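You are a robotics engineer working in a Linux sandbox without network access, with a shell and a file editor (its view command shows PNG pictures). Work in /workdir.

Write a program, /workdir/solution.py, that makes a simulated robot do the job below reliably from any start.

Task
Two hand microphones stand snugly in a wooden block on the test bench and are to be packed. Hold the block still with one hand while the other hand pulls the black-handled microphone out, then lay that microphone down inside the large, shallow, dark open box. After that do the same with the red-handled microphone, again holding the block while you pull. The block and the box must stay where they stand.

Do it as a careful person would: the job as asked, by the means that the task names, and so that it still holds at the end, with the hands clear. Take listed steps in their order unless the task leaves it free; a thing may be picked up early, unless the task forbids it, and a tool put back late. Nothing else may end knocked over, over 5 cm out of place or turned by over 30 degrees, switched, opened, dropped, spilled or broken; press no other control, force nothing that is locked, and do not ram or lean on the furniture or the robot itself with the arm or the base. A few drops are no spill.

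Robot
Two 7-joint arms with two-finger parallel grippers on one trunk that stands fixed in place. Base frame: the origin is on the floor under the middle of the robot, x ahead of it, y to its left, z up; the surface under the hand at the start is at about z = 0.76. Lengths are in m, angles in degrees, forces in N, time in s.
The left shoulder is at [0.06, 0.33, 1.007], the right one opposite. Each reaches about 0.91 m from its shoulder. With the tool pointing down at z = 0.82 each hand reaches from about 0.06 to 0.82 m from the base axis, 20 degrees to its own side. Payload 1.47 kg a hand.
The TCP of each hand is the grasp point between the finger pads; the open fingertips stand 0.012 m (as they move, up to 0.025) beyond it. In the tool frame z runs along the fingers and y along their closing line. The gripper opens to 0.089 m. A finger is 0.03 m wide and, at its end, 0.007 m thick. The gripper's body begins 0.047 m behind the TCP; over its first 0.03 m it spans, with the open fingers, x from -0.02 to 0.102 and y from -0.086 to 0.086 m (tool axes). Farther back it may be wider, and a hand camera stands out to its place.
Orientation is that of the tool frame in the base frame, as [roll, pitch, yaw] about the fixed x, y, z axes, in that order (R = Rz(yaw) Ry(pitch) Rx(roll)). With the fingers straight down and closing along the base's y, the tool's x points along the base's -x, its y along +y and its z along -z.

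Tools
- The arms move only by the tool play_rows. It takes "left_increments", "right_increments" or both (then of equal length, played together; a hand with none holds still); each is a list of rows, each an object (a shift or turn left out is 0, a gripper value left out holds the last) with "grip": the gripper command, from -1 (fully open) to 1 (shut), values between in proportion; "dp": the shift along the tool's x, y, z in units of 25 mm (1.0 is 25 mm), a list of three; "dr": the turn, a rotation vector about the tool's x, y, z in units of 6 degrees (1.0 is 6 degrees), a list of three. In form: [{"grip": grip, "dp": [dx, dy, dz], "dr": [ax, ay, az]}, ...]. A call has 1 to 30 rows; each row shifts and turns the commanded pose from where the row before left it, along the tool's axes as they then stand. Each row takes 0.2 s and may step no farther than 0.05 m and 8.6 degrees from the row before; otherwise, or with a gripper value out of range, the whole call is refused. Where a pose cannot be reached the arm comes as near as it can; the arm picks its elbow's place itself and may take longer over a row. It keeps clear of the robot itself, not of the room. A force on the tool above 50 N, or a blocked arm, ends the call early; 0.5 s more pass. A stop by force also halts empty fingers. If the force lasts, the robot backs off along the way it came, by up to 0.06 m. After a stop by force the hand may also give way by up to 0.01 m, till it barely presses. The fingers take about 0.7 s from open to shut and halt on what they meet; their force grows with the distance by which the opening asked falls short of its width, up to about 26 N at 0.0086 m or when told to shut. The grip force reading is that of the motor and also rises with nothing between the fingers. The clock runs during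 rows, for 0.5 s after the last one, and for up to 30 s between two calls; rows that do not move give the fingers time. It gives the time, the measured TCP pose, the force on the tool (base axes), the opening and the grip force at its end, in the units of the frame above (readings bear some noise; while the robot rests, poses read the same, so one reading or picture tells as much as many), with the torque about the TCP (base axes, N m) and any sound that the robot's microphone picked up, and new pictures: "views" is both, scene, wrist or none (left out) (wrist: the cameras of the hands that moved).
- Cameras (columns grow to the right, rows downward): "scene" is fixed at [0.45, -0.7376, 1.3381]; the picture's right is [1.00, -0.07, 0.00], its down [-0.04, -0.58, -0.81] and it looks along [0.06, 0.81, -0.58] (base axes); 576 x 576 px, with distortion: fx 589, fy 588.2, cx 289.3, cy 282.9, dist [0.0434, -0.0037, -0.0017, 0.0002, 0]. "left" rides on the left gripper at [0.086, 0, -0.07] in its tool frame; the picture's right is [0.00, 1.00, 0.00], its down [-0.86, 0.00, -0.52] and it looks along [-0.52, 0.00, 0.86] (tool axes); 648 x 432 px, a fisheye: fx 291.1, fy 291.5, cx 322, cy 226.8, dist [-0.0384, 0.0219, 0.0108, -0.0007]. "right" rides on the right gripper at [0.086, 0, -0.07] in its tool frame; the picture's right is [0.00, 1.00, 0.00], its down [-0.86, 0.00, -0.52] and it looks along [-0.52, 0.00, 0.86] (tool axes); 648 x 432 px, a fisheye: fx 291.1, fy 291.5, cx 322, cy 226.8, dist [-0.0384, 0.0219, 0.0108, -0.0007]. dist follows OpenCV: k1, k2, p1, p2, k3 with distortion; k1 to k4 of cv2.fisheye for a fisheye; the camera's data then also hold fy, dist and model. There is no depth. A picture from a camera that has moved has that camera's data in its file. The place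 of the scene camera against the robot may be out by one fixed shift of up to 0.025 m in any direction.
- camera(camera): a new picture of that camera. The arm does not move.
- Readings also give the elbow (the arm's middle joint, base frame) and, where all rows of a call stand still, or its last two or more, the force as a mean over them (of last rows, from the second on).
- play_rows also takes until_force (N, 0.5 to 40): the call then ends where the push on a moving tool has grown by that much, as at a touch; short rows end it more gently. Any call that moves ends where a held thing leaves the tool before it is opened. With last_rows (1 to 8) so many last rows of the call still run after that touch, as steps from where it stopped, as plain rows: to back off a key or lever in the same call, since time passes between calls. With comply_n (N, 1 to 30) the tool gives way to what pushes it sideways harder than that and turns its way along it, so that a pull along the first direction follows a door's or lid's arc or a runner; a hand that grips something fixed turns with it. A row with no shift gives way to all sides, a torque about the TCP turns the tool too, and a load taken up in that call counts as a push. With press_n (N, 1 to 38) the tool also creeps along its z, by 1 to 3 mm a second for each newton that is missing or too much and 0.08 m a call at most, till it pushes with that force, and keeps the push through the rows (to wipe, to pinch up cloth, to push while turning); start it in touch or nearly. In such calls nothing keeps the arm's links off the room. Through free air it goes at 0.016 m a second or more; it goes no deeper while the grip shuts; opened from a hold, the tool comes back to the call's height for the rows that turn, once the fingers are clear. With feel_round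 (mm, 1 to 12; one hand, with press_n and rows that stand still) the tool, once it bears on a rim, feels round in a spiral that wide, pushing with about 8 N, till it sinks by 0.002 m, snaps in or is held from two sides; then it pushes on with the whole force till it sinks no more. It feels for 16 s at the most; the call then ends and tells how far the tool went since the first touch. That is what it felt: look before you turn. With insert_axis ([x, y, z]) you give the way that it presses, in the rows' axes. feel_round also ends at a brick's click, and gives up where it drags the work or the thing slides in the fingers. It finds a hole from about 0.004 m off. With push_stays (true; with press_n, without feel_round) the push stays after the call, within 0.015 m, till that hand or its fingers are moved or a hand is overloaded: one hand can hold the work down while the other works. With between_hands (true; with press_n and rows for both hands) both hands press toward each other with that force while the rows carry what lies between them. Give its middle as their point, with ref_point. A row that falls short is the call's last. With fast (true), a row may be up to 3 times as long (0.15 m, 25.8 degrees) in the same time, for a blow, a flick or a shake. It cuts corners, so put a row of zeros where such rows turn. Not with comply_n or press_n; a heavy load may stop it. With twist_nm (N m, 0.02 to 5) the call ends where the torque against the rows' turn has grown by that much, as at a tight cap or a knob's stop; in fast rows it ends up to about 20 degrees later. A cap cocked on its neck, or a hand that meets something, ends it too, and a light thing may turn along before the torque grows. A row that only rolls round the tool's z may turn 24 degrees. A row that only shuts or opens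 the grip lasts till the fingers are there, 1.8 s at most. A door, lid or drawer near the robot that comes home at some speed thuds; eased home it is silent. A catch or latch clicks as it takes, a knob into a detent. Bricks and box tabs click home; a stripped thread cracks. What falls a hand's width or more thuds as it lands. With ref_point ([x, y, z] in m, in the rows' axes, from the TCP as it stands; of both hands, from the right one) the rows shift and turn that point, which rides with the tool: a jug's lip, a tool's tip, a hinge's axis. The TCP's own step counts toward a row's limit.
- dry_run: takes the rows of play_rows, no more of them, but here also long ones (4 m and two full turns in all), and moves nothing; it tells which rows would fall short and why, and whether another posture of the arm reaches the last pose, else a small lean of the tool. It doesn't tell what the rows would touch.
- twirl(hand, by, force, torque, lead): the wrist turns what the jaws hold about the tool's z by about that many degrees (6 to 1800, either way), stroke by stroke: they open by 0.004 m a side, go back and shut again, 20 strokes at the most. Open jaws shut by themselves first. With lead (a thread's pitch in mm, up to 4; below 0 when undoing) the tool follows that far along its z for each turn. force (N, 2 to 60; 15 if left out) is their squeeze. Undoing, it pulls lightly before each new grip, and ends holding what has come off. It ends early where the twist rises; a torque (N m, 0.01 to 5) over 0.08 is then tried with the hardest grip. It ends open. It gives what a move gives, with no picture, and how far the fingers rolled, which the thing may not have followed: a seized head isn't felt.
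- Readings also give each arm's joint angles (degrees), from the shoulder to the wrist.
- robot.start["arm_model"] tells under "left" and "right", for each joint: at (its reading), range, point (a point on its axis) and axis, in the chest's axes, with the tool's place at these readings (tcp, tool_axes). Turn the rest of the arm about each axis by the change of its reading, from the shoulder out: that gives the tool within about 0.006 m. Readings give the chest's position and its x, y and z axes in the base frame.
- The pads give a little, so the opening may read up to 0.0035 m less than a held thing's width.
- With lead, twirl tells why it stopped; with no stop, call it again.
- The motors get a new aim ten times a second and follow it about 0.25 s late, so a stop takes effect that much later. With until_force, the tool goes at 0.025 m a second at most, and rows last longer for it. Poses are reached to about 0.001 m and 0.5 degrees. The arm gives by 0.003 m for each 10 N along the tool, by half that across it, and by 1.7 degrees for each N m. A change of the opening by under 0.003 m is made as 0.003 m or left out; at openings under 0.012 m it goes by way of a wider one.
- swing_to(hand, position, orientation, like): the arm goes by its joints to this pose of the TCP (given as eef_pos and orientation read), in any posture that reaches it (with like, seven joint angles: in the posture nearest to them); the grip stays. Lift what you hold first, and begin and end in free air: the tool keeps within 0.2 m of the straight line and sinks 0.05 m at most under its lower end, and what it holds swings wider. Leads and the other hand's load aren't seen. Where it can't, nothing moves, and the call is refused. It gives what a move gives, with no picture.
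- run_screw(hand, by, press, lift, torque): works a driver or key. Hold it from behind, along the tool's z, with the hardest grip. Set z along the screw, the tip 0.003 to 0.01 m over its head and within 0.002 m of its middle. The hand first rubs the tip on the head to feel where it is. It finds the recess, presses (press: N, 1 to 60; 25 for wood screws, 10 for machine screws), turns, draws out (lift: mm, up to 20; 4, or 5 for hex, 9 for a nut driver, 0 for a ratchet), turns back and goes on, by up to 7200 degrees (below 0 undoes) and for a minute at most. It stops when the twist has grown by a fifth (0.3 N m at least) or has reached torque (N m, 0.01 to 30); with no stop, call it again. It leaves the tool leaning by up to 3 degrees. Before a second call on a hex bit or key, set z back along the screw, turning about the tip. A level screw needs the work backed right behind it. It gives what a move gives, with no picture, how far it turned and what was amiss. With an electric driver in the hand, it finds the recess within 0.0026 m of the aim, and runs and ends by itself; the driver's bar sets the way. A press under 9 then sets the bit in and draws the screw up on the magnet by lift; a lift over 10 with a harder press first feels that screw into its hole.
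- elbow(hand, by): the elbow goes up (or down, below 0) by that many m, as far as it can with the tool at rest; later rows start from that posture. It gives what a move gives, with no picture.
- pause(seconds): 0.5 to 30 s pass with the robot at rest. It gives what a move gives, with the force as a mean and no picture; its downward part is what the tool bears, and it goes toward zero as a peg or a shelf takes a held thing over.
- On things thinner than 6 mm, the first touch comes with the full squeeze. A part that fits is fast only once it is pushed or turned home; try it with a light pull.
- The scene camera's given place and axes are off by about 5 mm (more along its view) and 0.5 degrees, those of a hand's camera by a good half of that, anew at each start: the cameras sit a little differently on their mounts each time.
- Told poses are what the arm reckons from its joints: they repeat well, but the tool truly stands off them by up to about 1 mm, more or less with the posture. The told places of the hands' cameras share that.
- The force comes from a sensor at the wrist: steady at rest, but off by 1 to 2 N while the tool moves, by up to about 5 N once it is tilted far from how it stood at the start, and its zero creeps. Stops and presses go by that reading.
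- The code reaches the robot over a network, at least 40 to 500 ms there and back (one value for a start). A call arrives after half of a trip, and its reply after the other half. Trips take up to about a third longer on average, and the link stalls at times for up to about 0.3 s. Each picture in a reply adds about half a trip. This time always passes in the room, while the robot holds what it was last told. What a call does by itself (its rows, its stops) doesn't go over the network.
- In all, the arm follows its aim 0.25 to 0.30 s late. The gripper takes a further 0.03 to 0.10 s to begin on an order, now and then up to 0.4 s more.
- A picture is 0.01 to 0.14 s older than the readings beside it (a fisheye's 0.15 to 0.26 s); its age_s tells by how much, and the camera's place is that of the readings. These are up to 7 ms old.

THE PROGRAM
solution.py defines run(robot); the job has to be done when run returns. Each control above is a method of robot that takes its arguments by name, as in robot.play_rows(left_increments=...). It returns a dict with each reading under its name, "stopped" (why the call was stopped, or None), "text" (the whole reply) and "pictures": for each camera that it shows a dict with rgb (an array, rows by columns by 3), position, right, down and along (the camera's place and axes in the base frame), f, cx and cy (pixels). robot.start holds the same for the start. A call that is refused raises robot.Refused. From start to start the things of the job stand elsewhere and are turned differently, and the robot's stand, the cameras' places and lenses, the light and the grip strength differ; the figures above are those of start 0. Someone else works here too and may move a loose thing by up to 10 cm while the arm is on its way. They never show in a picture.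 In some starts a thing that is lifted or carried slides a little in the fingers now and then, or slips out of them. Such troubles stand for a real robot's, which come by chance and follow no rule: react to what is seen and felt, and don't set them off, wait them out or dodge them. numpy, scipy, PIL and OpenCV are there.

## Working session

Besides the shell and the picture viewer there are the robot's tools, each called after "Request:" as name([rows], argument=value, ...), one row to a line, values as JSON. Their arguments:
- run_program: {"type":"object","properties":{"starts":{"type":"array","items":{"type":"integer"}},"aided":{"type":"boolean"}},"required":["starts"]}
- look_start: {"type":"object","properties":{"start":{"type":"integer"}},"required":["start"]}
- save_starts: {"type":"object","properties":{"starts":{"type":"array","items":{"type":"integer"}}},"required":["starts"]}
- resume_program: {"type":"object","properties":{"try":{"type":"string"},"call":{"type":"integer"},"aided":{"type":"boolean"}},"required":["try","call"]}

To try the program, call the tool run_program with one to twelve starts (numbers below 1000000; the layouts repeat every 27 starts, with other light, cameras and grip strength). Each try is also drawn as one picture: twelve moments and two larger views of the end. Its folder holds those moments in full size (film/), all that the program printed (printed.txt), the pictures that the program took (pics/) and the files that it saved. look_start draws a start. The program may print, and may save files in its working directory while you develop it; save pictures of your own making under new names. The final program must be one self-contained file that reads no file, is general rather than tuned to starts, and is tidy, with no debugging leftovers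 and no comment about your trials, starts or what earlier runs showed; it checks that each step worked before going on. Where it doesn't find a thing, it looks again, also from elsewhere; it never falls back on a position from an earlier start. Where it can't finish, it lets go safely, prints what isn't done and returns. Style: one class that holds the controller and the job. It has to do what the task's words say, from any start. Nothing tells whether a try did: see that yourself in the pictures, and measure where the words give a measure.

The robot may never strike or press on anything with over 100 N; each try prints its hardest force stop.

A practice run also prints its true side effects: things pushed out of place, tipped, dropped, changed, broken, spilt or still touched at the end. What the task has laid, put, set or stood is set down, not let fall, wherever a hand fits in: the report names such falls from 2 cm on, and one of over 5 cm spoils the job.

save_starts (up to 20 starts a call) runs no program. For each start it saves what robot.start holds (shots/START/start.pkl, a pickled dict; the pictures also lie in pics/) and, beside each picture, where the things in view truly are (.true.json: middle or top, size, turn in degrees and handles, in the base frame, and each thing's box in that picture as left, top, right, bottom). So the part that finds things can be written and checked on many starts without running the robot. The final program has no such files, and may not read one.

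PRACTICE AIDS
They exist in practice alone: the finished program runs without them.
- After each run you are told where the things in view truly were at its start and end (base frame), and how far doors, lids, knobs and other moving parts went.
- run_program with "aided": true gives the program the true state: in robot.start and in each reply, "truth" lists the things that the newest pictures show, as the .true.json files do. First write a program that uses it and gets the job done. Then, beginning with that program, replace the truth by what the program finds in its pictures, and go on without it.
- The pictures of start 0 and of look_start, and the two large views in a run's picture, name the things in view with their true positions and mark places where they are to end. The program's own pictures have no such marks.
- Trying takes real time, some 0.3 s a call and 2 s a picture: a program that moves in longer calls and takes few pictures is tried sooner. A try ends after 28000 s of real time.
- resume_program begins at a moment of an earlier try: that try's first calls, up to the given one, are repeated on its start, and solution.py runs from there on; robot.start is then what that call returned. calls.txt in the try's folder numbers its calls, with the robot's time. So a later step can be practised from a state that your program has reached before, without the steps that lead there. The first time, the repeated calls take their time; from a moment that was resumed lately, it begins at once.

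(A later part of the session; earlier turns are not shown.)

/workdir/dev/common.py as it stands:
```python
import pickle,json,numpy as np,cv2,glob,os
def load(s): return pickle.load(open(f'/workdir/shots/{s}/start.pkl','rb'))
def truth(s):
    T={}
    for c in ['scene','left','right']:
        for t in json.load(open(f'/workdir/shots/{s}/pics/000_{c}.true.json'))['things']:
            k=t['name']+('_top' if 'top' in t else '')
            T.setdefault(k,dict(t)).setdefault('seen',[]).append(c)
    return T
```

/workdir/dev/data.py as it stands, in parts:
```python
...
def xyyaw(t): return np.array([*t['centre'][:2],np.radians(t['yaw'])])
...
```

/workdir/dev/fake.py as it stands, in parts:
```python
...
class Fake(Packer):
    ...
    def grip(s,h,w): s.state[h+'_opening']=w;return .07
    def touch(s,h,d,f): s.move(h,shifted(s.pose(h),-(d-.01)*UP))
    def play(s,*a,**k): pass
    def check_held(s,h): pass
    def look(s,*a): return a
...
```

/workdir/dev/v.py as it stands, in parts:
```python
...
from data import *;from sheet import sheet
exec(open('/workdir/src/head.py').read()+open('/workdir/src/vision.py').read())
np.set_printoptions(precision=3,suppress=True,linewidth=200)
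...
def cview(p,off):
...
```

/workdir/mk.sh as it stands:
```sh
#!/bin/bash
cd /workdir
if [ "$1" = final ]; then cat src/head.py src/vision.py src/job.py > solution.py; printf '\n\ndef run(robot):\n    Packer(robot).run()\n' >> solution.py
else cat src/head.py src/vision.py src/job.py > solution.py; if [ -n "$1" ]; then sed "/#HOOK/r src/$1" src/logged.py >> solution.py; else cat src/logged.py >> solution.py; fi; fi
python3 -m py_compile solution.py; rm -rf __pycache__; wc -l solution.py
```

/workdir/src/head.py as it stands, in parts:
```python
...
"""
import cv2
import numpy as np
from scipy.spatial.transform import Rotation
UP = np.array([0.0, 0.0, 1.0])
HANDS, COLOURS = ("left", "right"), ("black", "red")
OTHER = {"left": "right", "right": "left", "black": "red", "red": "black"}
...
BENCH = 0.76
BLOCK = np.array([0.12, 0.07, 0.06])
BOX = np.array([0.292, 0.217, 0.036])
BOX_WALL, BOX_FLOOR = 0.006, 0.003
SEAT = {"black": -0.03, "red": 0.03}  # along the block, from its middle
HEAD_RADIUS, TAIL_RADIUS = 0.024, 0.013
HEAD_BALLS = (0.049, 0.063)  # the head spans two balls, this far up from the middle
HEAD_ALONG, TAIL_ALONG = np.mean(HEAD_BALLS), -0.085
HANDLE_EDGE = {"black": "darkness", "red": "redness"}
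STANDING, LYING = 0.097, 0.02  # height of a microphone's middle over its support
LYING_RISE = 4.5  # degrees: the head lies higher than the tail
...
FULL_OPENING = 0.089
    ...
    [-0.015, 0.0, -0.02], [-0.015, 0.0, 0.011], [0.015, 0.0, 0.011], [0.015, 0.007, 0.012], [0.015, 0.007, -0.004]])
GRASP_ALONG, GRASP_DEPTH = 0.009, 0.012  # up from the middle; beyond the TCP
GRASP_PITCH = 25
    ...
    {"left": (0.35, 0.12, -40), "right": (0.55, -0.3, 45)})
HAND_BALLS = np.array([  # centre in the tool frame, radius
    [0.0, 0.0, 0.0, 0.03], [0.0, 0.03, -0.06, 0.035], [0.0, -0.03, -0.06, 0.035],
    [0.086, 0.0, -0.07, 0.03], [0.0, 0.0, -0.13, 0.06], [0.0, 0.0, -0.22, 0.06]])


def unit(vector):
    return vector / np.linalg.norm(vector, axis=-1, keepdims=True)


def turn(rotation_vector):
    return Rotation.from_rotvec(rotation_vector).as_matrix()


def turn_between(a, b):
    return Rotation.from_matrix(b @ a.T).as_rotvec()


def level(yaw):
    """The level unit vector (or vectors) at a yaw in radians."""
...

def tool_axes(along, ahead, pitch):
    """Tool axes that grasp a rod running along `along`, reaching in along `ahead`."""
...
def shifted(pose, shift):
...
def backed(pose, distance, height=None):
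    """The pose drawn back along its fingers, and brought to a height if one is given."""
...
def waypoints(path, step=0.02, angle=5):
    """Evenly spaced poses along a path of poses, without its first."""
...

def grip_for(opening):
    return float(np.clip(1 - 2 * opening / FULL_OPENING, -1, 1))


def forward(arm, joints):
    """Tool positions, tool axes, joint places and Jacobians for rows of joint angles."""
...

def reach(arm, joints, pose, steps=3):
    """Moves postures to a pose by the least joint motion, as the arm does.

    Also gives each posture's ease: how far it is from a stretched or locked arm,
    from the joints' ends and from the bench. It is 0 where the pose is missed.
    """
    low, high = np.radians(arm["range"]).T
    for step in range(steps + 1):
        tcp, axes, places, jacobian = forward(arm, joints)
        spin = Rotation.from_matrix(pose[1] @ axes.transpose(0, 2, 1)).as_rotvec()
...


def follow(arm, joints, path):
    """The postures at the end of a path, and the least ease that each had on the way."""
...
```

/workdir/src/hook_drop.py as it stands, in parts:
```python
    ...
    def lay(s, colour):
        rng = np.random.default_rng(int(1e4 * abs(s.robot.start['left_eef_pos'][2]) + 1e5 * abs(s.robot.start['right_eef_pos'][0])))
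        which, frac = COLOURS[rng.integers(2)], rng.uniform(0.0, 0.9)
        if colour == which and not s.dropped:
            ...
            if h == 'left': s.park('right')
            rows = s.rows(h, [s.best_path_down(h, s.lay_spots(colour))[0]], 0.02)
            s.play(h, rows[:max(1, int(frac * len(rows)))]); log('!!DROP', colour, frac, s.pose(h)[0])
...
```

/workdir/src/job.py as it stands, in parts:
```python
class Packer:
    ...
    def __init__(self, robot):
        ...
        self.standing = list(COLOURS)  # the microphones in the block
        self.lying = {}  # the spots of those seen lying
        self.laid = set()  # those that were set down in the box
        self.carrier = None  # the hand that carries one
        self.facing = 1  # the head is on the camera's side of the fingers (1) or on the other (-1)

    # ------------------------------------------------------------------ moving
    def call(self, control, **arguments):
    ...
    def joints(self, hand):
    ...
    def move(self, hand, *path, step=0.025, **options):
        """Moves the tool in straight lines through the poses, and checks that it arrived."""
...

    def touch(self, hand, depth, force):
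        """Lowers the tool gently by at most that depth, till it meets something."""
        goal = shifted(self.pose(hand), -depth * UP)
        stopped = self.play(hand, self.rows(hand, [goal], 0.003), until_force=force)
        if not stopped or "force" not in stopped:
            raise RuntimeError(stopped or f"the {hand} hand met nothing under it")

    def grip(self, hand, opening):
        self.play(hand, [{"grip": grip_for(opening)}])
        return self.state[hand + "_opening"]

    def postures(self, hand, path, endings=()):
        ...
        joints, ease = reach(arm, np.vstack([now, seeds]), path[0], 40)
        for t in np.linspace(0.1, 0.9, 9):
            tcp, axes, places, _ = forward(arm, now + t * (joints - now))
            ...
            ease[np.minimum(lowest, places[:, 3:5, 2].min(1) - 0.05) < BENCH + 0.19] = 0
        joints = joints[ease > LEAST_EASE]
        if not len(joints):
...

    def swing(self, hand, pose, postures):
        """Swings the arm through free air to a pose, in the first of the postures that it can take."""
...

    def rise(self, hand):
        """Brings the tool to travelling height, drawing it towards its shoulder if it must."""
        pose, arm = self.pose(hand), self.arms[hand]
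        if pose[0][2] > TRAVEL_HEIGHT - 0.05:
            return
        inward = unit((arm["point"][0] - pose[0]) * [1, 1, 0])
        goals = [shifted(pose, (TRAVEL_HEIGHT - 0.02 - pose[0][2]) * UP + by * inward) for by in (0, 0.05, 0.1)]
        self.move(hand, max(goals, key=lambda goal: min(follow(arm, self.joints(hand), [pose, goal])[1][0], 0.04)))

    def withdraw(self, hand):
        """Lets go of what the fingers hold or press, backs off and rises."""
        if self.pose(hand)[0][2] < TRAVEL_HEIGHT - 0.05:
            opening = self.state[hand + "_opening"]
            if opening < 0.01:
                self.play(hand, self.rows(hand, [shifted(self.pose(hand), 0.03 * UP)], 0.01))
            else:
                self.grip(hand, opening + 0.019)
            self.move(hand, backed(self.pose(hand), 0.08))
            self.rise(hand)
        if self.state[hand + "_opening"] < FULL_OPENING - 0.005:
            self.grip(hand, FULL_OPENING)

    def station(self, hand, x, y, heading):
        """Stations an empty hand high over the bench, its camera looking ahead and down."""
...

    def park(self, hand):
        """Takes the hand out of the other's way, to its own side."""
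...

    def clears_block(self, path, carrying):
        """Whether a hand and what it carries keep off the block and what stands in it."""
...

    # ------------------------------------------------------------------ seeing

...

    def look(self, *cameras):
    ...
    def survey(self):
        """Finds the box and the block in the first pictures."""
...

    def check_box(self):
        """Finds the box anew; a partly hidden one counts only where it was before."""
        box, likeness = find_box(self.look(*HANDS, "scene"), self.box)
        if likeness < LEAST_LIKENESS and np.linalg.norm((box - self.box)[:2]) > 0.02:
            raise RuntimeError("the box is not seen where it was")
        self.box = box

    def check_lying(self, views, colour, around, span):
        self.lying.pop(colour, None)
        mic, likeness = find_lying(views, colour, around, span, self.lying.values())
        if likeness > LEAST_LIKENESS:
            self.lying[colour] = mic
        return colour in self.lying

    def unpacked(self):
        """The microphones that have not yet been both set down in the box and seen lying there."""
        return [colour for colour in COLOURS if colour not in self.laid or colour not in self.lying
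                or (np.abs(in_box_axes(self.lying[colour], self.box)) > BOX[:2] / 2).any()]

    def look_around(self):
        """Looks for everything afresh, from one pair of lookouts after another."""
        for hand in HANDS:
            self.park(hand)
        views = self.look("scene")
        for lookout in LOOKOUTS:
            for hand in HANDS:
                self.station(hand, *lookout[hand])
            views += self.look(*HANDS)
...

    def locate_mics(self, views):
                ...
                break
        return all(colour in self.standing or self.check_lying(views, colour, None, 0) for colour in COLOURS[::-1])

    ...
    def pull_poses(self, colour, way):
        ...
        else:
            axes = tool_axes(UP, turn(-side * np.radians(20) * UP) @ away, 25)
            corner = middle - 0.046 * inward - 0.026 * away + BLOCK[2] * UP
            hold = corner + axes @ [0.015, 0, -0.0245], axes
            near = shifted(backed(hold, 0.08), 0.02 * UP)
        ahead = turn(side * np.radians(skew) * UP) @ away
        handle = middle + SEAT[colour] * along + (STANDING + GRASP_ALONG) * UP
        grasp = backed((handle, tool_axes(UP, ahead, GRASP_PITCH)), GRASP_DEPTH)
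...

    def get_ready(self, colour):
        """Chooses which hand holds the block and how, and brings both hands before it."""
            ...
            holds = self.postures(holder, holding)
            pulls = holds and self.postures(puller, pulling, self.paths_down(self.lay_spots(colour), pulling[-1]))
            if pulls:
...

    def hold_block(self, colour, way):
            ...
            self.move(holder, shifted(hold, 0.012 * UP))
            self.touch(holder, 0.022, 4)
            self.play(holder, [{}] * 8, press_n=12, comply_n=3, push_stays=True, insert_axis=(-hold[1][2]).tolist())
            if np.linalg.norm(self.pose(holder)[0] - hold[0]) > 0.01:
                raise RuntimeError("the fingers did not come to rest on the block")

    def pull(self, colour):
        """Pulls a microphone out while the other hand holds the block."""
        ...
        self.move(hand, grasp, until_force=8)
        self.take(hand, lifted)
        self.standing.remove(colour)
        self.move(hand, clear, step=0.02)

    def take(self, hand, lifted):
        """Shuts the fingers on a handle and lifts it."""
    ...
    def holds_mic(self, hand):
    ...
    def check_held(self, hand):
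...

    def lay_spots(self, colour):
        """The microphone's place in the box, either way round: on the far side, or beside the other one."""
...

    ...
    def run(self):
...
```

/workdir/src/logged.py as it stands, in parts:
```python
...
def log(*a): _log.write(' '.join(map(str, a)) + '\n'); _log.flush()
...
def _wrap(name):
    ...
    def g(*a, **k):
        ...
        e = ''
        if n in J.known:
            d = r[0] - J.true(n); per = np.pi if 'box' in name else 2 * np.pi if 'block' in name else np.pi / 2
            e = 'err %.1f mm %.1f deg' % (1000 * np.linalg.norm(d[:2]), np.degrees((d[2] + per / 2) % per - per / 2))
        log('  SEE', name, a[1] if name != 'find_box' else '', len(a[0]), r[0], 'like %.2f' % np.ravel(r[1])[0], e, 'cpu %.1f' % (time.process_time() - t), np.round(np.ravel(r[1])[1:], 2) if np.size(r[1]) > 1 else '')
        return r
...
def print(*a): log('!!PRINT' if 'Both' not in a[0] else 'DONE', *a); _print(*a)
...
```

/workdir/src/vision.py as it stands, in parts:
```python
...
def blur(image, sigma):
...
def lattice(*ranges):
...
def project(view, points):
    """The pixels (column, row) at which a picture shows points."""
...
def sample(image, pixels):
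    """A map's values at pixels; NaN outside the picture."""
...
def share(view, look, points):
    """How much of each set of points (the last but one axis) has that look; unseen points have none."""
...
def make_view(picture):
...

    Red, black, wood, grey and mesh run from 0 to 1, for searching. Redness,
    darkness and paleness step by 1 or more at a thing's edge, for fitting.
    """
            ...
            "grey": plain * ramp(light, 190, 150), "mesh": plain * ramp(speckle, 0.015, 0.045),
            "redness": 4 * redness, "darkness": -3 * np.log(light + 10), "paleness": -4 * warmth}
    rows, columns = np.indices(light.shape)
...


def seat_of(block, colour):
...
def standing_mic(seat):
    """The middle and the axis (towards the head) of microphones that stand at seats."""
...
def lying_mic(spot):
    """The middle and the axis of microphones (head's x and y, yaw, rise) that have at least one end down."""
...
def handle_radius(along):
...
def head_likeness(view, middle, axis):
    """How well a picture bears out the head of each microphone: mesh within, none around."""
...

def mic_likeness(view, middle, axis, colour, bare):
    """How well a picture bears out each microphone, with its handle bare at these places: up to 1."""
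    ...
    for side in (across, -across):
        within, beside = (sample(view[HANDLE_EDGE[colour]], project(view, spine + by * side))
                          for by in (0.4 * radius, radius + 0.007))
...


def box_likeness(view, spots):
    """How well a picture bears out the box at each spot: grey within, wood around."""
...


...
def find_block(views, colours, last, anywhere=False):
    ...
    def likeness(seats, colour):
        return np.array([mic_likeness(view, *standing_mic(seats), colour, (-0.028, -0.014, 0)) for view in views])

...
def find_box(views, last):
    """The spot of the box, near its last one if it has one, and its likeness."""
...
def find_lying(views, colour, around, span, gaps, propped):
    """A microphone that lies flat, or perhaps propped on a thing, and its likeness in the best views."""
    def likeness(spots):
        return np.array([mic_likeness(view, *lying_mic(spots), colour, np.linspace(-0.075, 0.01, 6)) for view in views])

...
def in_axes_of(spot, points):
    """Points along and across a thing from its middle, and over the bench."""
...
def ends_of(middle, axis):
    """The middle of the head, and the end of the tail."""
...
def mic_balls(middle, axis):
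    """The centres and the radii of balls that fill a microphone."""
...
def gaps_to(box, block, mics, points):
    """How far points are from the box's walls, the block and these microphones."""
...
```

View /workdir/view/sheet.png

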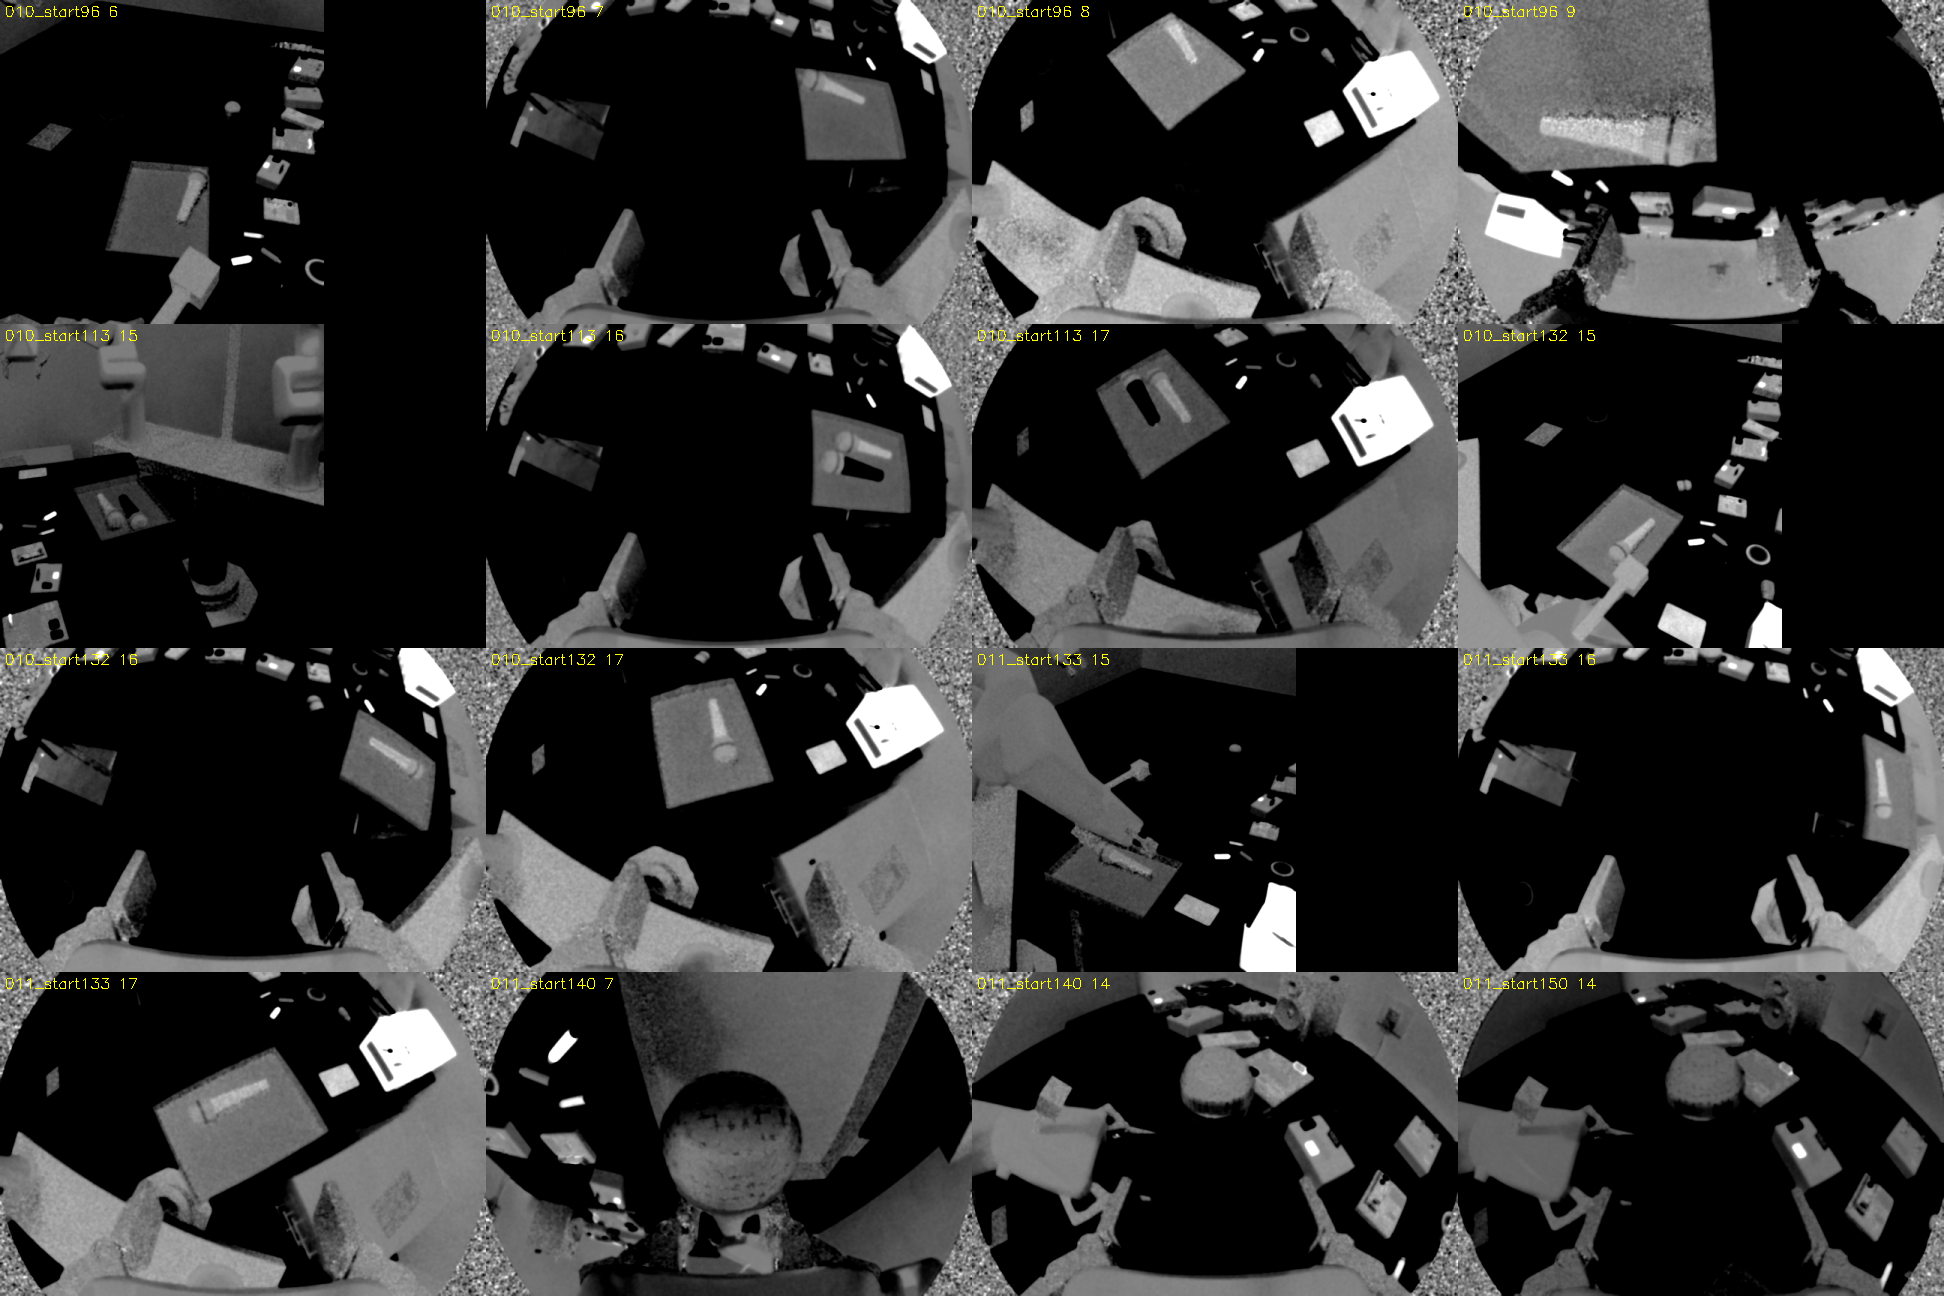

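```bash
cd /workdir && python3 - <<'EOF'
p='src/vision.py';s=open(p).read()
i=s.index('def mic_likeness');j=s.index('def box_likeness')
s=s[:i]+'''def mic_likeness(view, middle, axis, bare, edge, fill=None):
    """How well a picture bears out each microphone, with its handle bare at these places: up to 1."""
    along = np.array(bare)[:, None]
    spine, radius = middle[:, None] + along * axis[:, None], handle_radius(along)
    across = unit(np.cross(axis[:, None], spine - view["position"]))
    handle = 0
    for side in (across, -across):
        within, beside = (sample(view[edge], project(view, spine + by * side)) for by in (0.4 * radius, radius + 0.007))
        handle += 0.5 * np.nan_to_num(np.clip(within - beside, -1, 1)).mean(1)
    if fill:
        handle = 0.6 * handle + 0.4 * share(view, fill, spine)
    handle -= 0.3 * share(view, "mesh", spine)
    head = head_likeness(view, middle, axis)
    return 0.5 * np.minimum(handle, head) + 0.25 * (handle + head)


'''+s[j:]
s=s.replace('''        return np.array([mic_likeness(view, *standing_mic(seats), colour, (-0.028, -0.014, 0)) for view in views])''',
'''        return np.array([mic_likeness(view, *standing_mic(seats), (-0.028, -0.014, 0), STANDING_EDGE[colour], colour)
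                         for view in views])''')
s=s.replace('''        return np.array([mic_likeness(view, *lying_mic(spots), colour, np.linspace(-0.075, 0.01, 6)) for view in views])''',
'''        return np.array([mic_likeness(view, *lying_mic(spots), np.linspace(-0.075, 0.01, 6), LYING_EDGE[colour])
                         for view in views])''')
s=s.replace('HANDLE_EDGE','STANDING_EDGE')
s=s.replace('''"redness": 4 * redness, "darkness": -3 * np.log(light + 10), "paleness": -4 * warmth}''','''"redness": 4 * redness, "darkness": -3 * np.log(light + 10), "paleness": -4 * warmth,
            "blueness": -7 * blur(warmth, 1)}''')
s=s.replace('''Redness,
    darkness and paleness step by 1 or more at a thing's edge, for fitting.''','''Redness, darkness,
    paleness and blueness step by 1 or more at a thing's edge, for fitting.''')
open(p,'w').write(s)
p='src/head.py';s=open(p).read()
s=s.replace('''HANDLE_EDGE = {"black": "darkness", "red": "redness"}''','''STANDING_EDGE = {"black": "darkness", "red": "redness"}  # what sets a handle off from its background
LYING_EDGE = {"black": "blueness", "red": "redness"}''')
open(p,'w').write(s)
EOF
python3 dev/t_lie3.py '010_*' 011_start133
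cat > dev/t_lie4.py <<'EOF'
"after-release close views"
from v import *
import time
E=[];ims=[]
for d in sorted(sum([glob.glob(f'/workdir/runs/{r}') for r in sys.argv[1:]],[])):
    R=list(run(d))
    for i,o,K,now in R:
        if i and o['who'].endswith('lay/look'):
            c,p=list(o['pictures'].items())[0];V=[cview(p,o['shift'][c])];box=xyyaw(K['flat gift box'])+np.r_[np.random.normal(0,.007,2),0];blk=xyyaw(K['microphone block']);taken=[]
            for col in ('red','black'):
                t=K[col+' hand microphone']
                if t['tilt']<10: continue
                mic,q=find_lying(V,col,box,.16,lambda P:gaps_to(box,blk,taken,P),False);taken=[mic]
                e=(mic[0]-t['centre'])*1000;E.append([col=='red',e@mic[1],e@np.cross(UP,mic[1]),q])
                if np.linalg.norm(e)>9 or q<.65: print(d[-12:],i,col,e.round(),round(q,2))
E=np.array(E)
for r in (0,1):
    X=E[E[:,0]==r];print(r,len(X),'along %.1f+-%.1f across max %.1f like min %.2f mean %.2f'%(X[:,1].mean(),X[:,1].std(),np.abs(X[:,2]).max(),X[:,3].min(),X[:,3].mean()))
EOF
python3 dev/t_lie4.py '009_*' '011_*'
```

```text
113 15 red err [9. 7. 4.] tilt 82 85 like 0.79 cpu 1.7 box [-2. -3.]
113 15 black err [-2.  1.  3.] tilt 83 85 like 0.71 cpu 1.9 box [-2. -3.]
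132 15 red err [ 5. -4.  4.] tilt 85 85 like 0.91 cpu 1.6 box [-5. -5.]
132 15 black err [-3. -0. -0.] tilt 85 85 like 0.76 cpu 1.9 box [-5. -5.]
t93 6 black err [-2. -3.  2.] tilt 60 57 like 0.93 cpu 1.8 box [-4. -6.]
t95 6 black err [-0.  2. -0.] tilt 72 74 like 0.78 cpu 1.5 box [4. 5.]
t96 6 black err [-1.  2.  7.] tilt 81 85 like 0.85 cpu 2.2 box [-1. -6.]
t96 11 black err [10.  5.  4.] tilt 83 85 like 0.82 cpu 1.8 box [-2. -3.]
t96 16 black err [11.  5.  1.] tilt 85 85 like 0.81 cpu 1.7 box [-2. -4.]
t96 21 black err [ 3. -1.  4.] tilt 82 85 like 0.78 cpu 1.5 box [-2. -4.]
t96 26 black err [15.  6. -0.] tilt 85 85 like 0.81 cpu 1.6 box [-2. -3.]
t96 31 black err [9. 3. 2.] tilt 84 85 like 0.79 cpu 1.6 box [-2. -4.]
t97 6 black err [ 2.  3. -1.] tilt 110 112 like 0.83 cpu 1.6 box [-2. -1.]
133 15 black err [-4.  7. -0.] tilt 86 86 like 0.71 cpu 1.6 box [-1. -0.]
/009_start91 16 red [-7. -8. -0.] 0.98
011_start155 18 black [-14. -10.  -0.] 0.97
0 35 along 0.4+-3.9 across max 7.0 like min 0.71 mean 0.91
1 17 along 2.3+-3.2 across max 2.2 like min 0.96 mean 0.99
```

```bash
cd /workdir && cp -r src /tmp/src_before && python3 - <<'EOF'
p='src/head.py';s=open(p).read()
s=s.replace('''import cv2
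''','''from itertools import product

import cv2
''').replace('''"""
from itertools''','''"""
from itertools''')
s=s.replace('''SEAT = {"black": -0.03, "red": 0.03}  # along the block, from its middle
''','''SEAT = {"black": -0.03, "red": 0.03}  # along the block, from its middle
PLACE = {"black": 0.04, "red": -0.04}  # across the box, away from the robot
''')
i=s.index('GRASP_ALONG, GRASP_DEPTH');j=s.index('def unit')
s=s[:i]+'''HAND_BALLS = np.array([  # centre in the tool frame, radius
    [0.0, 0.03, -0.06, 0.035], [0.0, -0.03, -0.06, 0.035], [0.086, 0.0, -0.07, 0.03],
    [0.0, 0.0, -0.13, 0.06], [0.0, 0.0, -0.22, 0.06]])
GRASPS = (  # head towards the hand's camera (1) or away from it (-1); how far up from the middle
    (1, 0.009), (-1, 0.009), (1, -0.025), (-1, -0.025))
GRASP_DEPTH, GRASP_PITCH = 0.012, 25  # the handle's axis beyond the TCP; the fingers' slant to the tail
CLEAR_HEIGHT, TRAVEL_HEIGHT = 0.97, 1.04
LOOKOUTS = (  # for each hand: x, y and the heading in degrees
    {"left": (0.55, 0.28, -30), "right": (0.3, -0.3, 20)},
    {"left": (0.35, 0.12, -40), "right": (0.55, -0.3, 45)})
LEAST_EASE, LEAST_LIKENESS = 0.02, 0.5
MOST_TROUBLES, MOST_ALIKE = 7, 3


'''+s[j:]
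s=s.replace('''def grip_for(opening):''','''def opening_round(along):
    """The opening that leaves the fingers free beside a handle, that far up from its middle."""
    return 2 * handle_radius(along) + 0.021


def grip_for(opening):''')
open(p,'w').write(s)

p='src/job.py';s=open(p).read()
def sub(a,b):
    global s
    assert s.count(a)==1,(s.count(a),a)
    s=s.replace(a,b)
def between(a,b,new):
    global s
    i=s.index(a);j=s.index(b,i) if b else len(s)
    s=s[:i]+new+s[j:]
sub('''        self.lying = {}  # the spots of those seen lying''','''        self.lying = {}  # the middle and the axis of those seen lying''')
sub('''        self.facing = 1  # the head is on the camera's side of the fingers (1) or on the other (-1)
''','''        self.grasp = GRASPS[0]  # how it does
''')
between('    def touch(','    def grip(','''    def touch(self, hand, depth, force):
        """Lowers the tool gently by at most that depth, and tells whether it met something."""
        goal = shifted(self.pose(hand), -depth * UP)
        stopped = self.play(hand, self.rows(hand, [goal], 0.003), until_force=force)
        if stopped and "force" not in stopped:
            raise RuntimeError(stopped)
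        return bool(stopped)

''')
between('        for t in np.linspace(0.1, 0.9, 9):','        joints = joints[ease >','''        heights = np.array([lowest_point(arm, now + t * (joints - now)) for t in np.linspace(0, 0.9, 10)])
        ease[heights.min(0) < np.minimum(BENCH + 0.19, heights[0] - 0.005)] = 0
''')
between('    def rise(','    def station(','''    def rise(self, hand):
        """Brings the tool clear above all things, drawing it towards its shoulder if it must."""
        pose, arm = self.pose(hand), self.arms[hand]
        if pose[0][2] < CLEAR_HEIGHT:
            inward = unit((arm["point"][0] - pose[0]) * [1, 1, 0])
            goals = [shifted(pose, (TRAVEL_HEIGHT - 0.02 - pose[0][2]) * UP + by * inward) for by in (0, 0.05, 0.1)]
            goal = max(goals, key=lambda goal: min(follow(arm, self.joints(hand), [pose, goal])[1][0], 0.04))
            if self.play(hand, self.rows(hand, [goal], 0.025)) or self.pose(hand)[0][2] < CLEAR_HEIGHT:
                raise RuntimeError(f"the {hand} hand cannot rise")

    def withdraw(self, hand):
        """Lets go of what the fingers hold or press, backs off and rises."""
        if self.pose(hand)[0][2] < CLEAR_HEIGHT:
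            if self.state[hand + "_opening"] < 0.01:
                self.play(hand, self.rows(hand, [shifted(self.pose(hand), 0.02 * UP)], 0.01))
            else:
                self.grip(hand, self.state[hand + "_opening"] + 0.019)
            self.play(hand, self.rows(hand, [backed(self.pose(hand), 0.08)], 0.025))
            self.rise(hand)
        if self.state[hand + "_opening"] < FULL_OPENING - 0.005:
            self.grip(hand, FULL_OPENING)

''')
between('    def clears_block(','    # ------------------------------------------------------------------ seeing','''    def gaps(self, points, colour):
        """How far points are from the things of the job, but for the microphone of this colour."""
        mics = {each: standing_mic(seat_of(self.block, each)) for each in self.standing} | self.lying
        return gaps_to(self.box, self.block, [mic for each, mic in mics.items() if each != colour], points)

    def clears(self, path, colour, carrying):
        """Whether a hand that goes to or with a microphone keeps off all else."""
        facing, along = self.grasp
        aside = opening_round(along) / 2 + 0.004
        balls = [HAND_BALLS, lattice([-0.01, 0, 0.01], [-aside, aside], [-0.02, -0.005, 0.01], [0.006])]
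        if carrying:
            axis = facing * tool_axes(UP, level(0.0), GRASP_PITCH)[2]
            balls.append(np.column_stack(mic_balls(GRASP_DEPTH * UP - along * axis, axis)))
        balls = np.vstack(balls)
        centres = np.array([position + balls[:, :3] @ axes.T for position, axes in waypoints(path, 0.01)])
        return (np.minimum(self.gaps(centres, colour), centres[..., 2] - BENCH + 0.004) > balls[:, 3]).all()

''')
between('    def check_box(','    def look_around(','''    def check_box(self):
        """Finds the box anew; a partly hidden one counts only where it was before."""
        box, likeness = find_box(self.look(*HANDS, "scene"), self.box)
        shift = (box - self.box) * [1, 1, 0]
        if np.linalg.norm(shift) > 0.03:
            if likeness < LEAST_LIKENESS:
                raise RuntimeError("the box is not seen where it was")
            self.lying = {colour: (middle + shift, axis) for colour, (middle, axis) in self.lying.items()}
        self.box = box

    def locate_lying(self, views, colour, around, span, propped=True):
        """Searches for a microphone that lies within a span around a place, and tells whether it is seen."""
        mic, likeness = find_lying(views, colour, around, span, lambda points: self.gaps(points, colour), propped)
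        self.lying.pop(colour, None)
        if likeness > LEAST_LIKENESS:
            self.lying[colour] = mic
        return colour in self.lying

    def in_box(self, colour):
        return colour in self.lying and (
            np.abs(in_axes_of(self.box, ends_of(*self.lying[colour])))[:, :2] < BOX[:2] / 2).all()

    def unpacked(self):
        """The microphones that have not yet been both set down in the box and seen lying there."""
        return [colour for colour in COLOURS if colour not in self.laid or not self.in_box(colour)]

''')
sub('''        return all(colour in self.standing or self.check_lying(views, colour, None, 0) for colour in COLOURS[::-1])''',
'''        return all(colour in self.standing or self.locate_lying(views, colour, (self.box + self.block) / 2, 0.4)
                   for colour in COLOURS[::-1])''')
sub('''            axes = tool_axes(UP, turn(-side * np.radians(20) * UP) @ away, 25)
            corner = middle - 0.046 * inward - 0.026 * away + BLOCK[2] * UP
            hold = corner + axes @ [0.015, 0, -0.0245], axes
''','''            axes = tool_axes(UP, turn(-side * np.radians(20) * UP) @ away, 22) @ turn(-side * np.pi / 2 * UP)
            corner = middle - 0.046 * inward - 0.023 * away + BLOCK[2] * UP
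            hold = corner + axes @ [0, 0.007 * side, -0.0245], axes
''')
sub('(STANDING + GRASP_ALONG) * UP','(STANDING + self.grasp[1]) * UP')
sub('''            pulls = holds and self.postures(puller, pulling, self.paths_down(self.lay_spots(colour), pulling[-1]))''',
'''            pulls = holds and self.postures(puller, pulling, self.paths_down(colour, self.places(colour), pulling[-1]))''')
sub('''            self.touch(holder, 0.022, 4)
            self.play(holder, [{}] * 8, press_n=12, comply_n=3, push_stays=True, insert_axis=(-hold[1][2]).tolist())
''','''            if not self.touch(holder, 0.022, 4):
                raise RuntimeError("the block is not under the fingers")
            self.play(holder, [{}] * 8, press_n=12, comply_n=3, push_stays=True, insert_axis=(-hold[1][2]).tolist())
''')
sub('''        self.facing = 1
''','''        self.grasp = GRASPS[0]
''')
sub('''        self.take(hand, lifted)
        self.standing.remove(colour)
''','''        self.take(hand, lifted)
        self.standing.remove(colour)
''')
between('    def lay_spots(',None,'''    def places(self, colour):
        """The microphone as it is to lie, either way round: at its place in the box, or where it has room."""
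        along = level(self.box[2])
        across = np.cross(UP, along) * np.sign(np.cross(UP, along) @ self.box)
        shifts = lattice(np.linspace(-0.04, 0.04, 5), np.linspace(-0.06, 0.06, 25))
        middles = self.box * [1, 1, 0] + shifts @ [along, across] + (BENCH + BOX_FLOOR + LYING) * UP
        mics = []
        for head in (along, -along):
            axis = unit(head + np.tan(np.radians(LYING_RISE)) * UP)
            centres, radii = mic_balls(middles, axis)
            room = np.minimum((self.gaps(centres, colour) - radii).min(1), 0.03)
            mics.append((middles[np.argmax(4 * room - np.linalg.norm(shifts - [0, PLACE[colour]], axis=1))], axis))
        return mics

    def paths_down(self, colour, mics, carried_from=None):
        """Free ways to the grasp of a microphone that lies in one of these ways: over it, and down at it."""
        facing, along = self.grasp
        paths = []
        for lean, (middle, axis) in product((0, -10, 10, -20, 20), mics):
            ahead = turn(np.radians(lean) * axis) @ unit(axis[2] * axis - UP)
            down = backed((middle + along * axis, tool_axes(facing * axis, ahead, GRASP_PITCH)), GRASP_DEPTH)
            path = [shifted(down, 0.1 * UP), down]
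            if self.clears([carried_from or path[0], *path], colour, carried_from is not None):
                paths.append(path)
        return paths

    def straight_paths_down(self, hand, colour, mics):
        """Those of the free ways down that the hand can take from where it is, the best first."""
        start, merits, paths = self.pose(hand), [], []
        for path in self.paths_down(colour, mics, start if self.carrier else None):
            ease = follow(self.arms[hand], self.joints(hand), [start, *path])[1][0]
            if ease > LEAST_EASE / 2:
                lean, turning = abs(path[0][1][2, 1]), np.linalg.norm(turn_between(start[1], path[0][1]))
                merits.append(min(ease, 0.05) - 0.05 * lean - 0.01 * turning)
                paths.append(path)
        return [paths[i] for i in np.argsort(merits)[::-1]]

    def best_path_down(self, hand, colour, mics):
        for path in self.straight_paths_down(hand, colour, mics):
            return path
        raise RuntimeError(f"the {hand} hand has no free way down with or to the {colour} microphone")

    def swing_over(self, hand, colour, mics, then=()):
        """Swings a hand over a way down, in a posture that also reaches the next; tells whether it could."""
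        for over, down in self.paths_down(colour, mics):
            high = shifted(over, (TRAVEL_HEIGHT - over[0][2]) * UP)
            endings = self.paths_down(colour, then, over)
            postures = self.postures(hand, [high, down, over], endings) if endings or not then else []
            if postures:
                self.swing(hand, high, postures)
                return True
        return False

    def lower(self, hand, colour):
        """Lowers the carried microphone till it rests, and tells whether it does so on the box's floor.

        One that has turned in the fingers lands early, on one end; a firmer push turns it back.
        """
        over, down = self.best_path_down(hand, colour, self.places(colour))
        self.move(hand, over, shifted(down, 0.045 * UP), step=0.02)
        self.check_held(hand)
        for force in (2.5, 8):
            rests = self.touch(hand, self.pose(hand)[0][2] - down[0][2] + 0.01, force)
            if self.pose(hand)[0][2] < down[0][2] + 0.015:
                return rests
        return False

    def lay(self, colour):
        """Lays the carried microphone in the box, and looks whether all that were laid lie there."""
        hand = self.carrier
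        if hand == "left":
            self.park("right")
        self.move(hand, self.best_path_down(hand, colour, self.places(colour))[0], step=0.02)
        self.check_box()
        if not self.lower(hand, colour):
            raise RuntimeError(f"the {colour} microphone did not come to rest on the box's floor")
        self.grip(hand, opening_round(self.grasp[1]))
        self.carrier = None
        self.laid.add(colour)
        self.move(hand, shifted(self.pose(hand), 0.1 * UP), step=0.02)
        self.grip(hand, FULL_OPENING)
        views = self.look(hand)
        for each in (colour, OTHER[colour]):
            if each in self.laid and not (self.locate_lying(views, each, self.box, 0.16, False) and self.in_box(each)):
                raise RuntimeError(f"the {each} microphone is not seen lying in the box")
        self.rise(hand)

    def pick_up(self, colour):
        """Picks up a microphone that has slipped from the fingers, and tells whether they had a way to it."""
        for self.grasp, hand in product(GRASPS, HANDS[::-1]):
            if self.swing_over(hand, colour, [self.lying[colour]], self.places(colour)):
                break
        else:
            return False
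        views = []
        for _ in range(2):
            views += self.look(hand)
            if not self.locate_lying(views, colour, self.lying[colour][0], 0.12):
                raise RuntimeError(f"the {colour} microphone is not seen under the hand")
            paths = self.straight_paths_down(hand, colour, [self.lying[colour]])
            if not paths:
                return False
            over, down = paths[0]
            self.move(hand, over)
        self.grip(hand, opening_round(self.grasp[1]))
        self.move(hand, shifted(down, 0.05 * UP))
        self.touch(hand, 0.05, 4)
        if self.pose(hand)[0][2] > down[0][2] + 0.006:
            raise RuntimeError(f"the fingers met something above the {colour} microphone")
        del self.lying[colour]
        self.laid.discard(colour)
        self.take(hand, over)
        return True

    # ------------------------------------------------------------------ the job

    def pack(self):
        while self.unpacked():
            colour = self.unpacked()[0]
            if colour in self.standing:
                self.pull(colour)
            if self.carrier or self.pick_up(colour):
                self.lay(colour)
            elif self.in_box(colour):
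                print(f"The {colour} microphone slipped into the box, where the fingers have no room to lay it anew.")
                self.laid.add(colour)
            else:
                raise RuntimeError(f"the fingers have no free way to the {colour} microphone")
            for hand in HANDS:
                self.withdraw(hand)

    def recover(self):
        """Gets the hands clear after a trouble, and takes stock."""
        self.call("pause", seconds=1)
        if self.carrier and not self.holds_mic(self.carrier):
            self.carrier = None
        for hand in HANDS:
            if hand != self.carrier:
                self.withdraw(hand)
        if not self.carrier:
            self.look_around()
            return
        hand, colour = self.carrier, self.unpacked()[0]
        self.rise(hand)
        self.park(OTHER[hand])
        self.check_box()
        if not self.straight_paths_down(hand, colour, self.places(colour)):
            self.swing_over(hand, colour, self.places(colour))

    def let_go(self):
        """Sets down what is still carried, and takes the hands clear."""
        for hand in HANDS:
            try:
                if hand == self.carrier and self.holds_mic(hand):
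                    self.lower(hand, self.unpacked()[0])
                self.withdraw(hand)
            except (RuntimeError, self.robot.Refused) as trouble:
                print(f"The {hand} hand is not clear: {trouble}.")

    def run(self):
        troubles = []
        while len(troubles) < MOST_TROUBLES and all(troubles.count(each) < MOST_ALIKE for each in troubles):
            try:
                if troubles:
                    self.recover()
                else:
                    self.survey()
                self.pack()
                print("Both microphones lie in the box.")
                return
            except (RuntimeError, self.robot.Refused) as trouble:
                print(f"Trouble: {trouble}.")
                troubles.append(str(trouble))
        self.let_go()
        for colour in self.unpacked():
            print(f"Not done: the {colour} microphone is not packed.")
''')
open(p,'w').write(s)

p='src/head.py';s=open(p).read()
s=s.replace('''def reach(arm''','''def lowest_point(arm, joints):
    """For rows of joint angles, the height of the lowest point of the forearm and the hand."""
    tcp, axes, places, _ = forward(arm, joints)
    body = (tcp[:, 2, None] + axes[:, 2] @ HAND_BALLS[:, :3].T - HAND_BALLS[:, 3]).min(1)
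    return np.minimum.reduce([tcp[:, 2] - 0.03, body, places[:, 3:5, 2].min(1) - 0.05])


def reach(arm''')
open(p,'w').write(s)

p='dev/fake.py';s=open(p).read()
s=s.replace('''    def touch(s,h,d,f): s.move(h,shifted(s.pose(h),-(d-.01)*UP))
    def play(s,*a,**k): pass
''','''    def touch(s,h,d,f): s.move(h,shifted(s.pose(h),-(d-(.01 if d!=.05 else 0))*UP));return True
    def rows(s,h,path,step): return path
    def play(s,h,path,**k):
        if path and isinstance(path[0],tuple): s.move(h,*path)
''')
i=s.index('    def check_lying');j=s.index('    def get_ready')
s=s[:i]+'''    def locate_lying(s,V,c,*a):
        if c not in s.lying:
            p,R=s.pose(V[0]);ax=R@(s.grasp[0]*tool_axes(UP,level(0.),GRASP_PITCH)[2]);s.lying[c]=(p+GRASP_DEPTH*R[:,2]-.1*UP-s.grasp[1]*ax,ax);s.out.append(str(in_axes_of(s.box,s.lying[c][0]).round(3)))
        return True
'''+s[j:]
open(p,'w').write(s)
EOF
./mk.sh && (python3 dev/fake.py 24 0 2 4 6 8 10 12 14 16 18 20 22 26 > /tmp/f1 & python3 dev/fake.py 25 1 3 5 7 9 11 13 15 17 19 21 23 > /tmp/f2; wait; cat /tmp/f1 /tmp/f2)
```

```text
1073 solution.py
24 4 ease 0.051 l r ('right',False,60) r lean-10 [0.    0.04  0.023] l r ('right',False,60) r lean0 [ 0.    -0.04   0.023]
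0 3 ease 0.061 r l ('left',True,0) lean0 [0.    0.04  0.023] r l ('left',True,0) lean0 [ 0.    -0.04   0.023]
2 3 ease 0.051 r l ('left',True,0) lean0 [-0.    -0.04   0.023] r l ('left',True,0) lean0 [-0.     0.04   0.023]
4 3 ease 0.040 r l ('left',True,0) lean0 [0.    0.04  0.023] r l ('left',True,0) lean0 [ 0.    -0.04   0.023]
6 3 ease 0.049 r l ('left',True,0) lean0 [-0.    -0.04   0.023] r l ('left',True,0) lean0 [-0.     0.04   0.023]
8 3 ease 0.050 r l ('left',True,0) lean0 [0.    0.04  0.023] r l ('left',True,0) lean0 [ 0.    -0.04   0.023]
10 3 ease 0.043 r l ('left',True,0) lean0 [-0.    -0.04   0.023] r l ('left',True,0) lean0 [-0.     0.04   0.023]
12 3 ease 0.049 r l ('left',True,0) lean0 [-0.    -0.04   0.023] r l ('left',True,0) lean0 [-0.     0.04   0.023]
14 3 ease 0.038 r l ('left',True,0) lean0 [-0.    -0.04   0.023] r l ('left',True,0) lean0 [-0.     0.04   0.023]
16 3 ease 0.044 r l ('left',True,0) lean0 [0.    0.04  0.023] r l ('left',True,0) lean0 [ 0.    -0.04   0.023]
18 3 ease 0.045 r l ('left',True,0) lean0 [-0.    -0.04   0.023] r l ('left',True,0) lean0 [-0.     0.04   0.023]
20 4 ease 0.051 r l ('left',True,0) lean0 [ 0.    -0.04   0.023] r l ('left',True,0) lean0 [-0.     0.04   0.023]
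22 4 ease 0.034 r l ('left',True,0) lean0 [-0.    -0.04   0.023] r l ('left',True,0) lean0 [-0.     0.04   0.023]
26 3 ease 0.042 r l ('left',True,0) lean0 [ 0.    -0.04   0.023] r l ('left',True,0) lean0 [0.    0.04  0.023]
25 5 ease 0.046 l r ('right',False,60) r lean0 [-0.     0.04   0.023] l r ('right',False,60) r lean0 [-0.    -0.04   0.023]
1 3 ease 0.057 r l ('left',True,0) lean0 [0.    0.04  0.023] r l ('left',True,0) lean0 [ 0.    -0.04   0.023]
3 3 ease 0.040 r l ('left',True,0) lean0 [-0.    -0.04   0.023] r l ('left',True,0) lean0 [-0.     0.04   0.023]
5 3 ease 0.044 r l ('left',True,0) lean0 [-0.    -0.04   0.023] r l ('left',True,0) lean0 [-0.     0.04   0.023]
7 3 ease 0.033 r l ('left',True,0) lean0 [-0.    -0.04   0.023] r l ('left',True,0) lean0 [-0.     0.04   0.023]
9 3 ease 0.047 r l ('left',True,0) lean0 [0.    0.04  0.023] r l ('left',True,0) lean0 [ 0.    -0.04   0.023]
11 3 ease 0.045 r l ('left',True,0) lean0 [-0.    -0.04   0.023] r l ('left',True,0) lean0 [-0.     0.04   0.023]
13 4 ease 0.028 r l ('left',True,10) lean0 [-0.    -0.04   0.023] r l ('left',True,0) lean0 [-0.     0.04   0.023]
15 3 ease 0.050 r l ('left',True,0) lean10 [0.    0.04  0.023] r l ('left',True,0) lean0 [ 0.    -0.04   0.023]
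17 4 ease 0.035 r l ('left',True,0) lean0 [0.    0.04  0.023] r l ('left',True,0) lean0 [ 0.    -0.04   0.023]
19 3 ease 0.057 r l ('left',True,0) lean0 [0.    0.04  0.023] r l ('left',True,0) lean0 [ 0.    -0.04   0.023]
21 4 ease 0.057 r l ('left',True,0) lean0 [-0.    -0.04   0.023] r l ('left',True,0) lean0 [-0.     0.04   0.023]
23 3 ease 0.036 r l ('left',True,0) lean10 [0.    0.04  0.023] r l ('left',True,0) lean0 [ 0.    -0.04   0.023]
```

```bash
cd /workdir && python3 - <<'EOF'
p='src/logged.py';s=open(p).read()
s=s.replace('''        if n in J.known:
            d = r[0]''','''        if n in J.known and name == 'find_lying':
            t0 = J.known[n]; d = 1000 * (r[0][0] - t0['centre']); ax = r[0][1]
            e = 'err %.1f mm along %.0f across %.0f up %.0f tilt %.0f/%.0f' % (np.linalg.norm(d), d @ ax, d @ np.cross(UP, ax), d[2], np.degrees(np.arccos(ax[2])), t0['tilt'])
        elif n in J.known:
            d = r[0]''').replace("len(a[0]), r[0], 'like","len(a[0]), np.ravel(r[0]), 'like")
open(p,'w').write(s)
p='src/hook_drop.py';s=open(p).read()
s=s.replace("s.best_path_down(h, s.lay_spots(colour))[0]","s.best_path_down(h, colour, s.places(colour))[0]").replace("rng.uniform(0.0, 0.9)","min(1, rng.uniform(0.0, 1.5))")
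open(p,'w').write(s)
EOF
./mk.sh
```

```text
1076 solution.py
```

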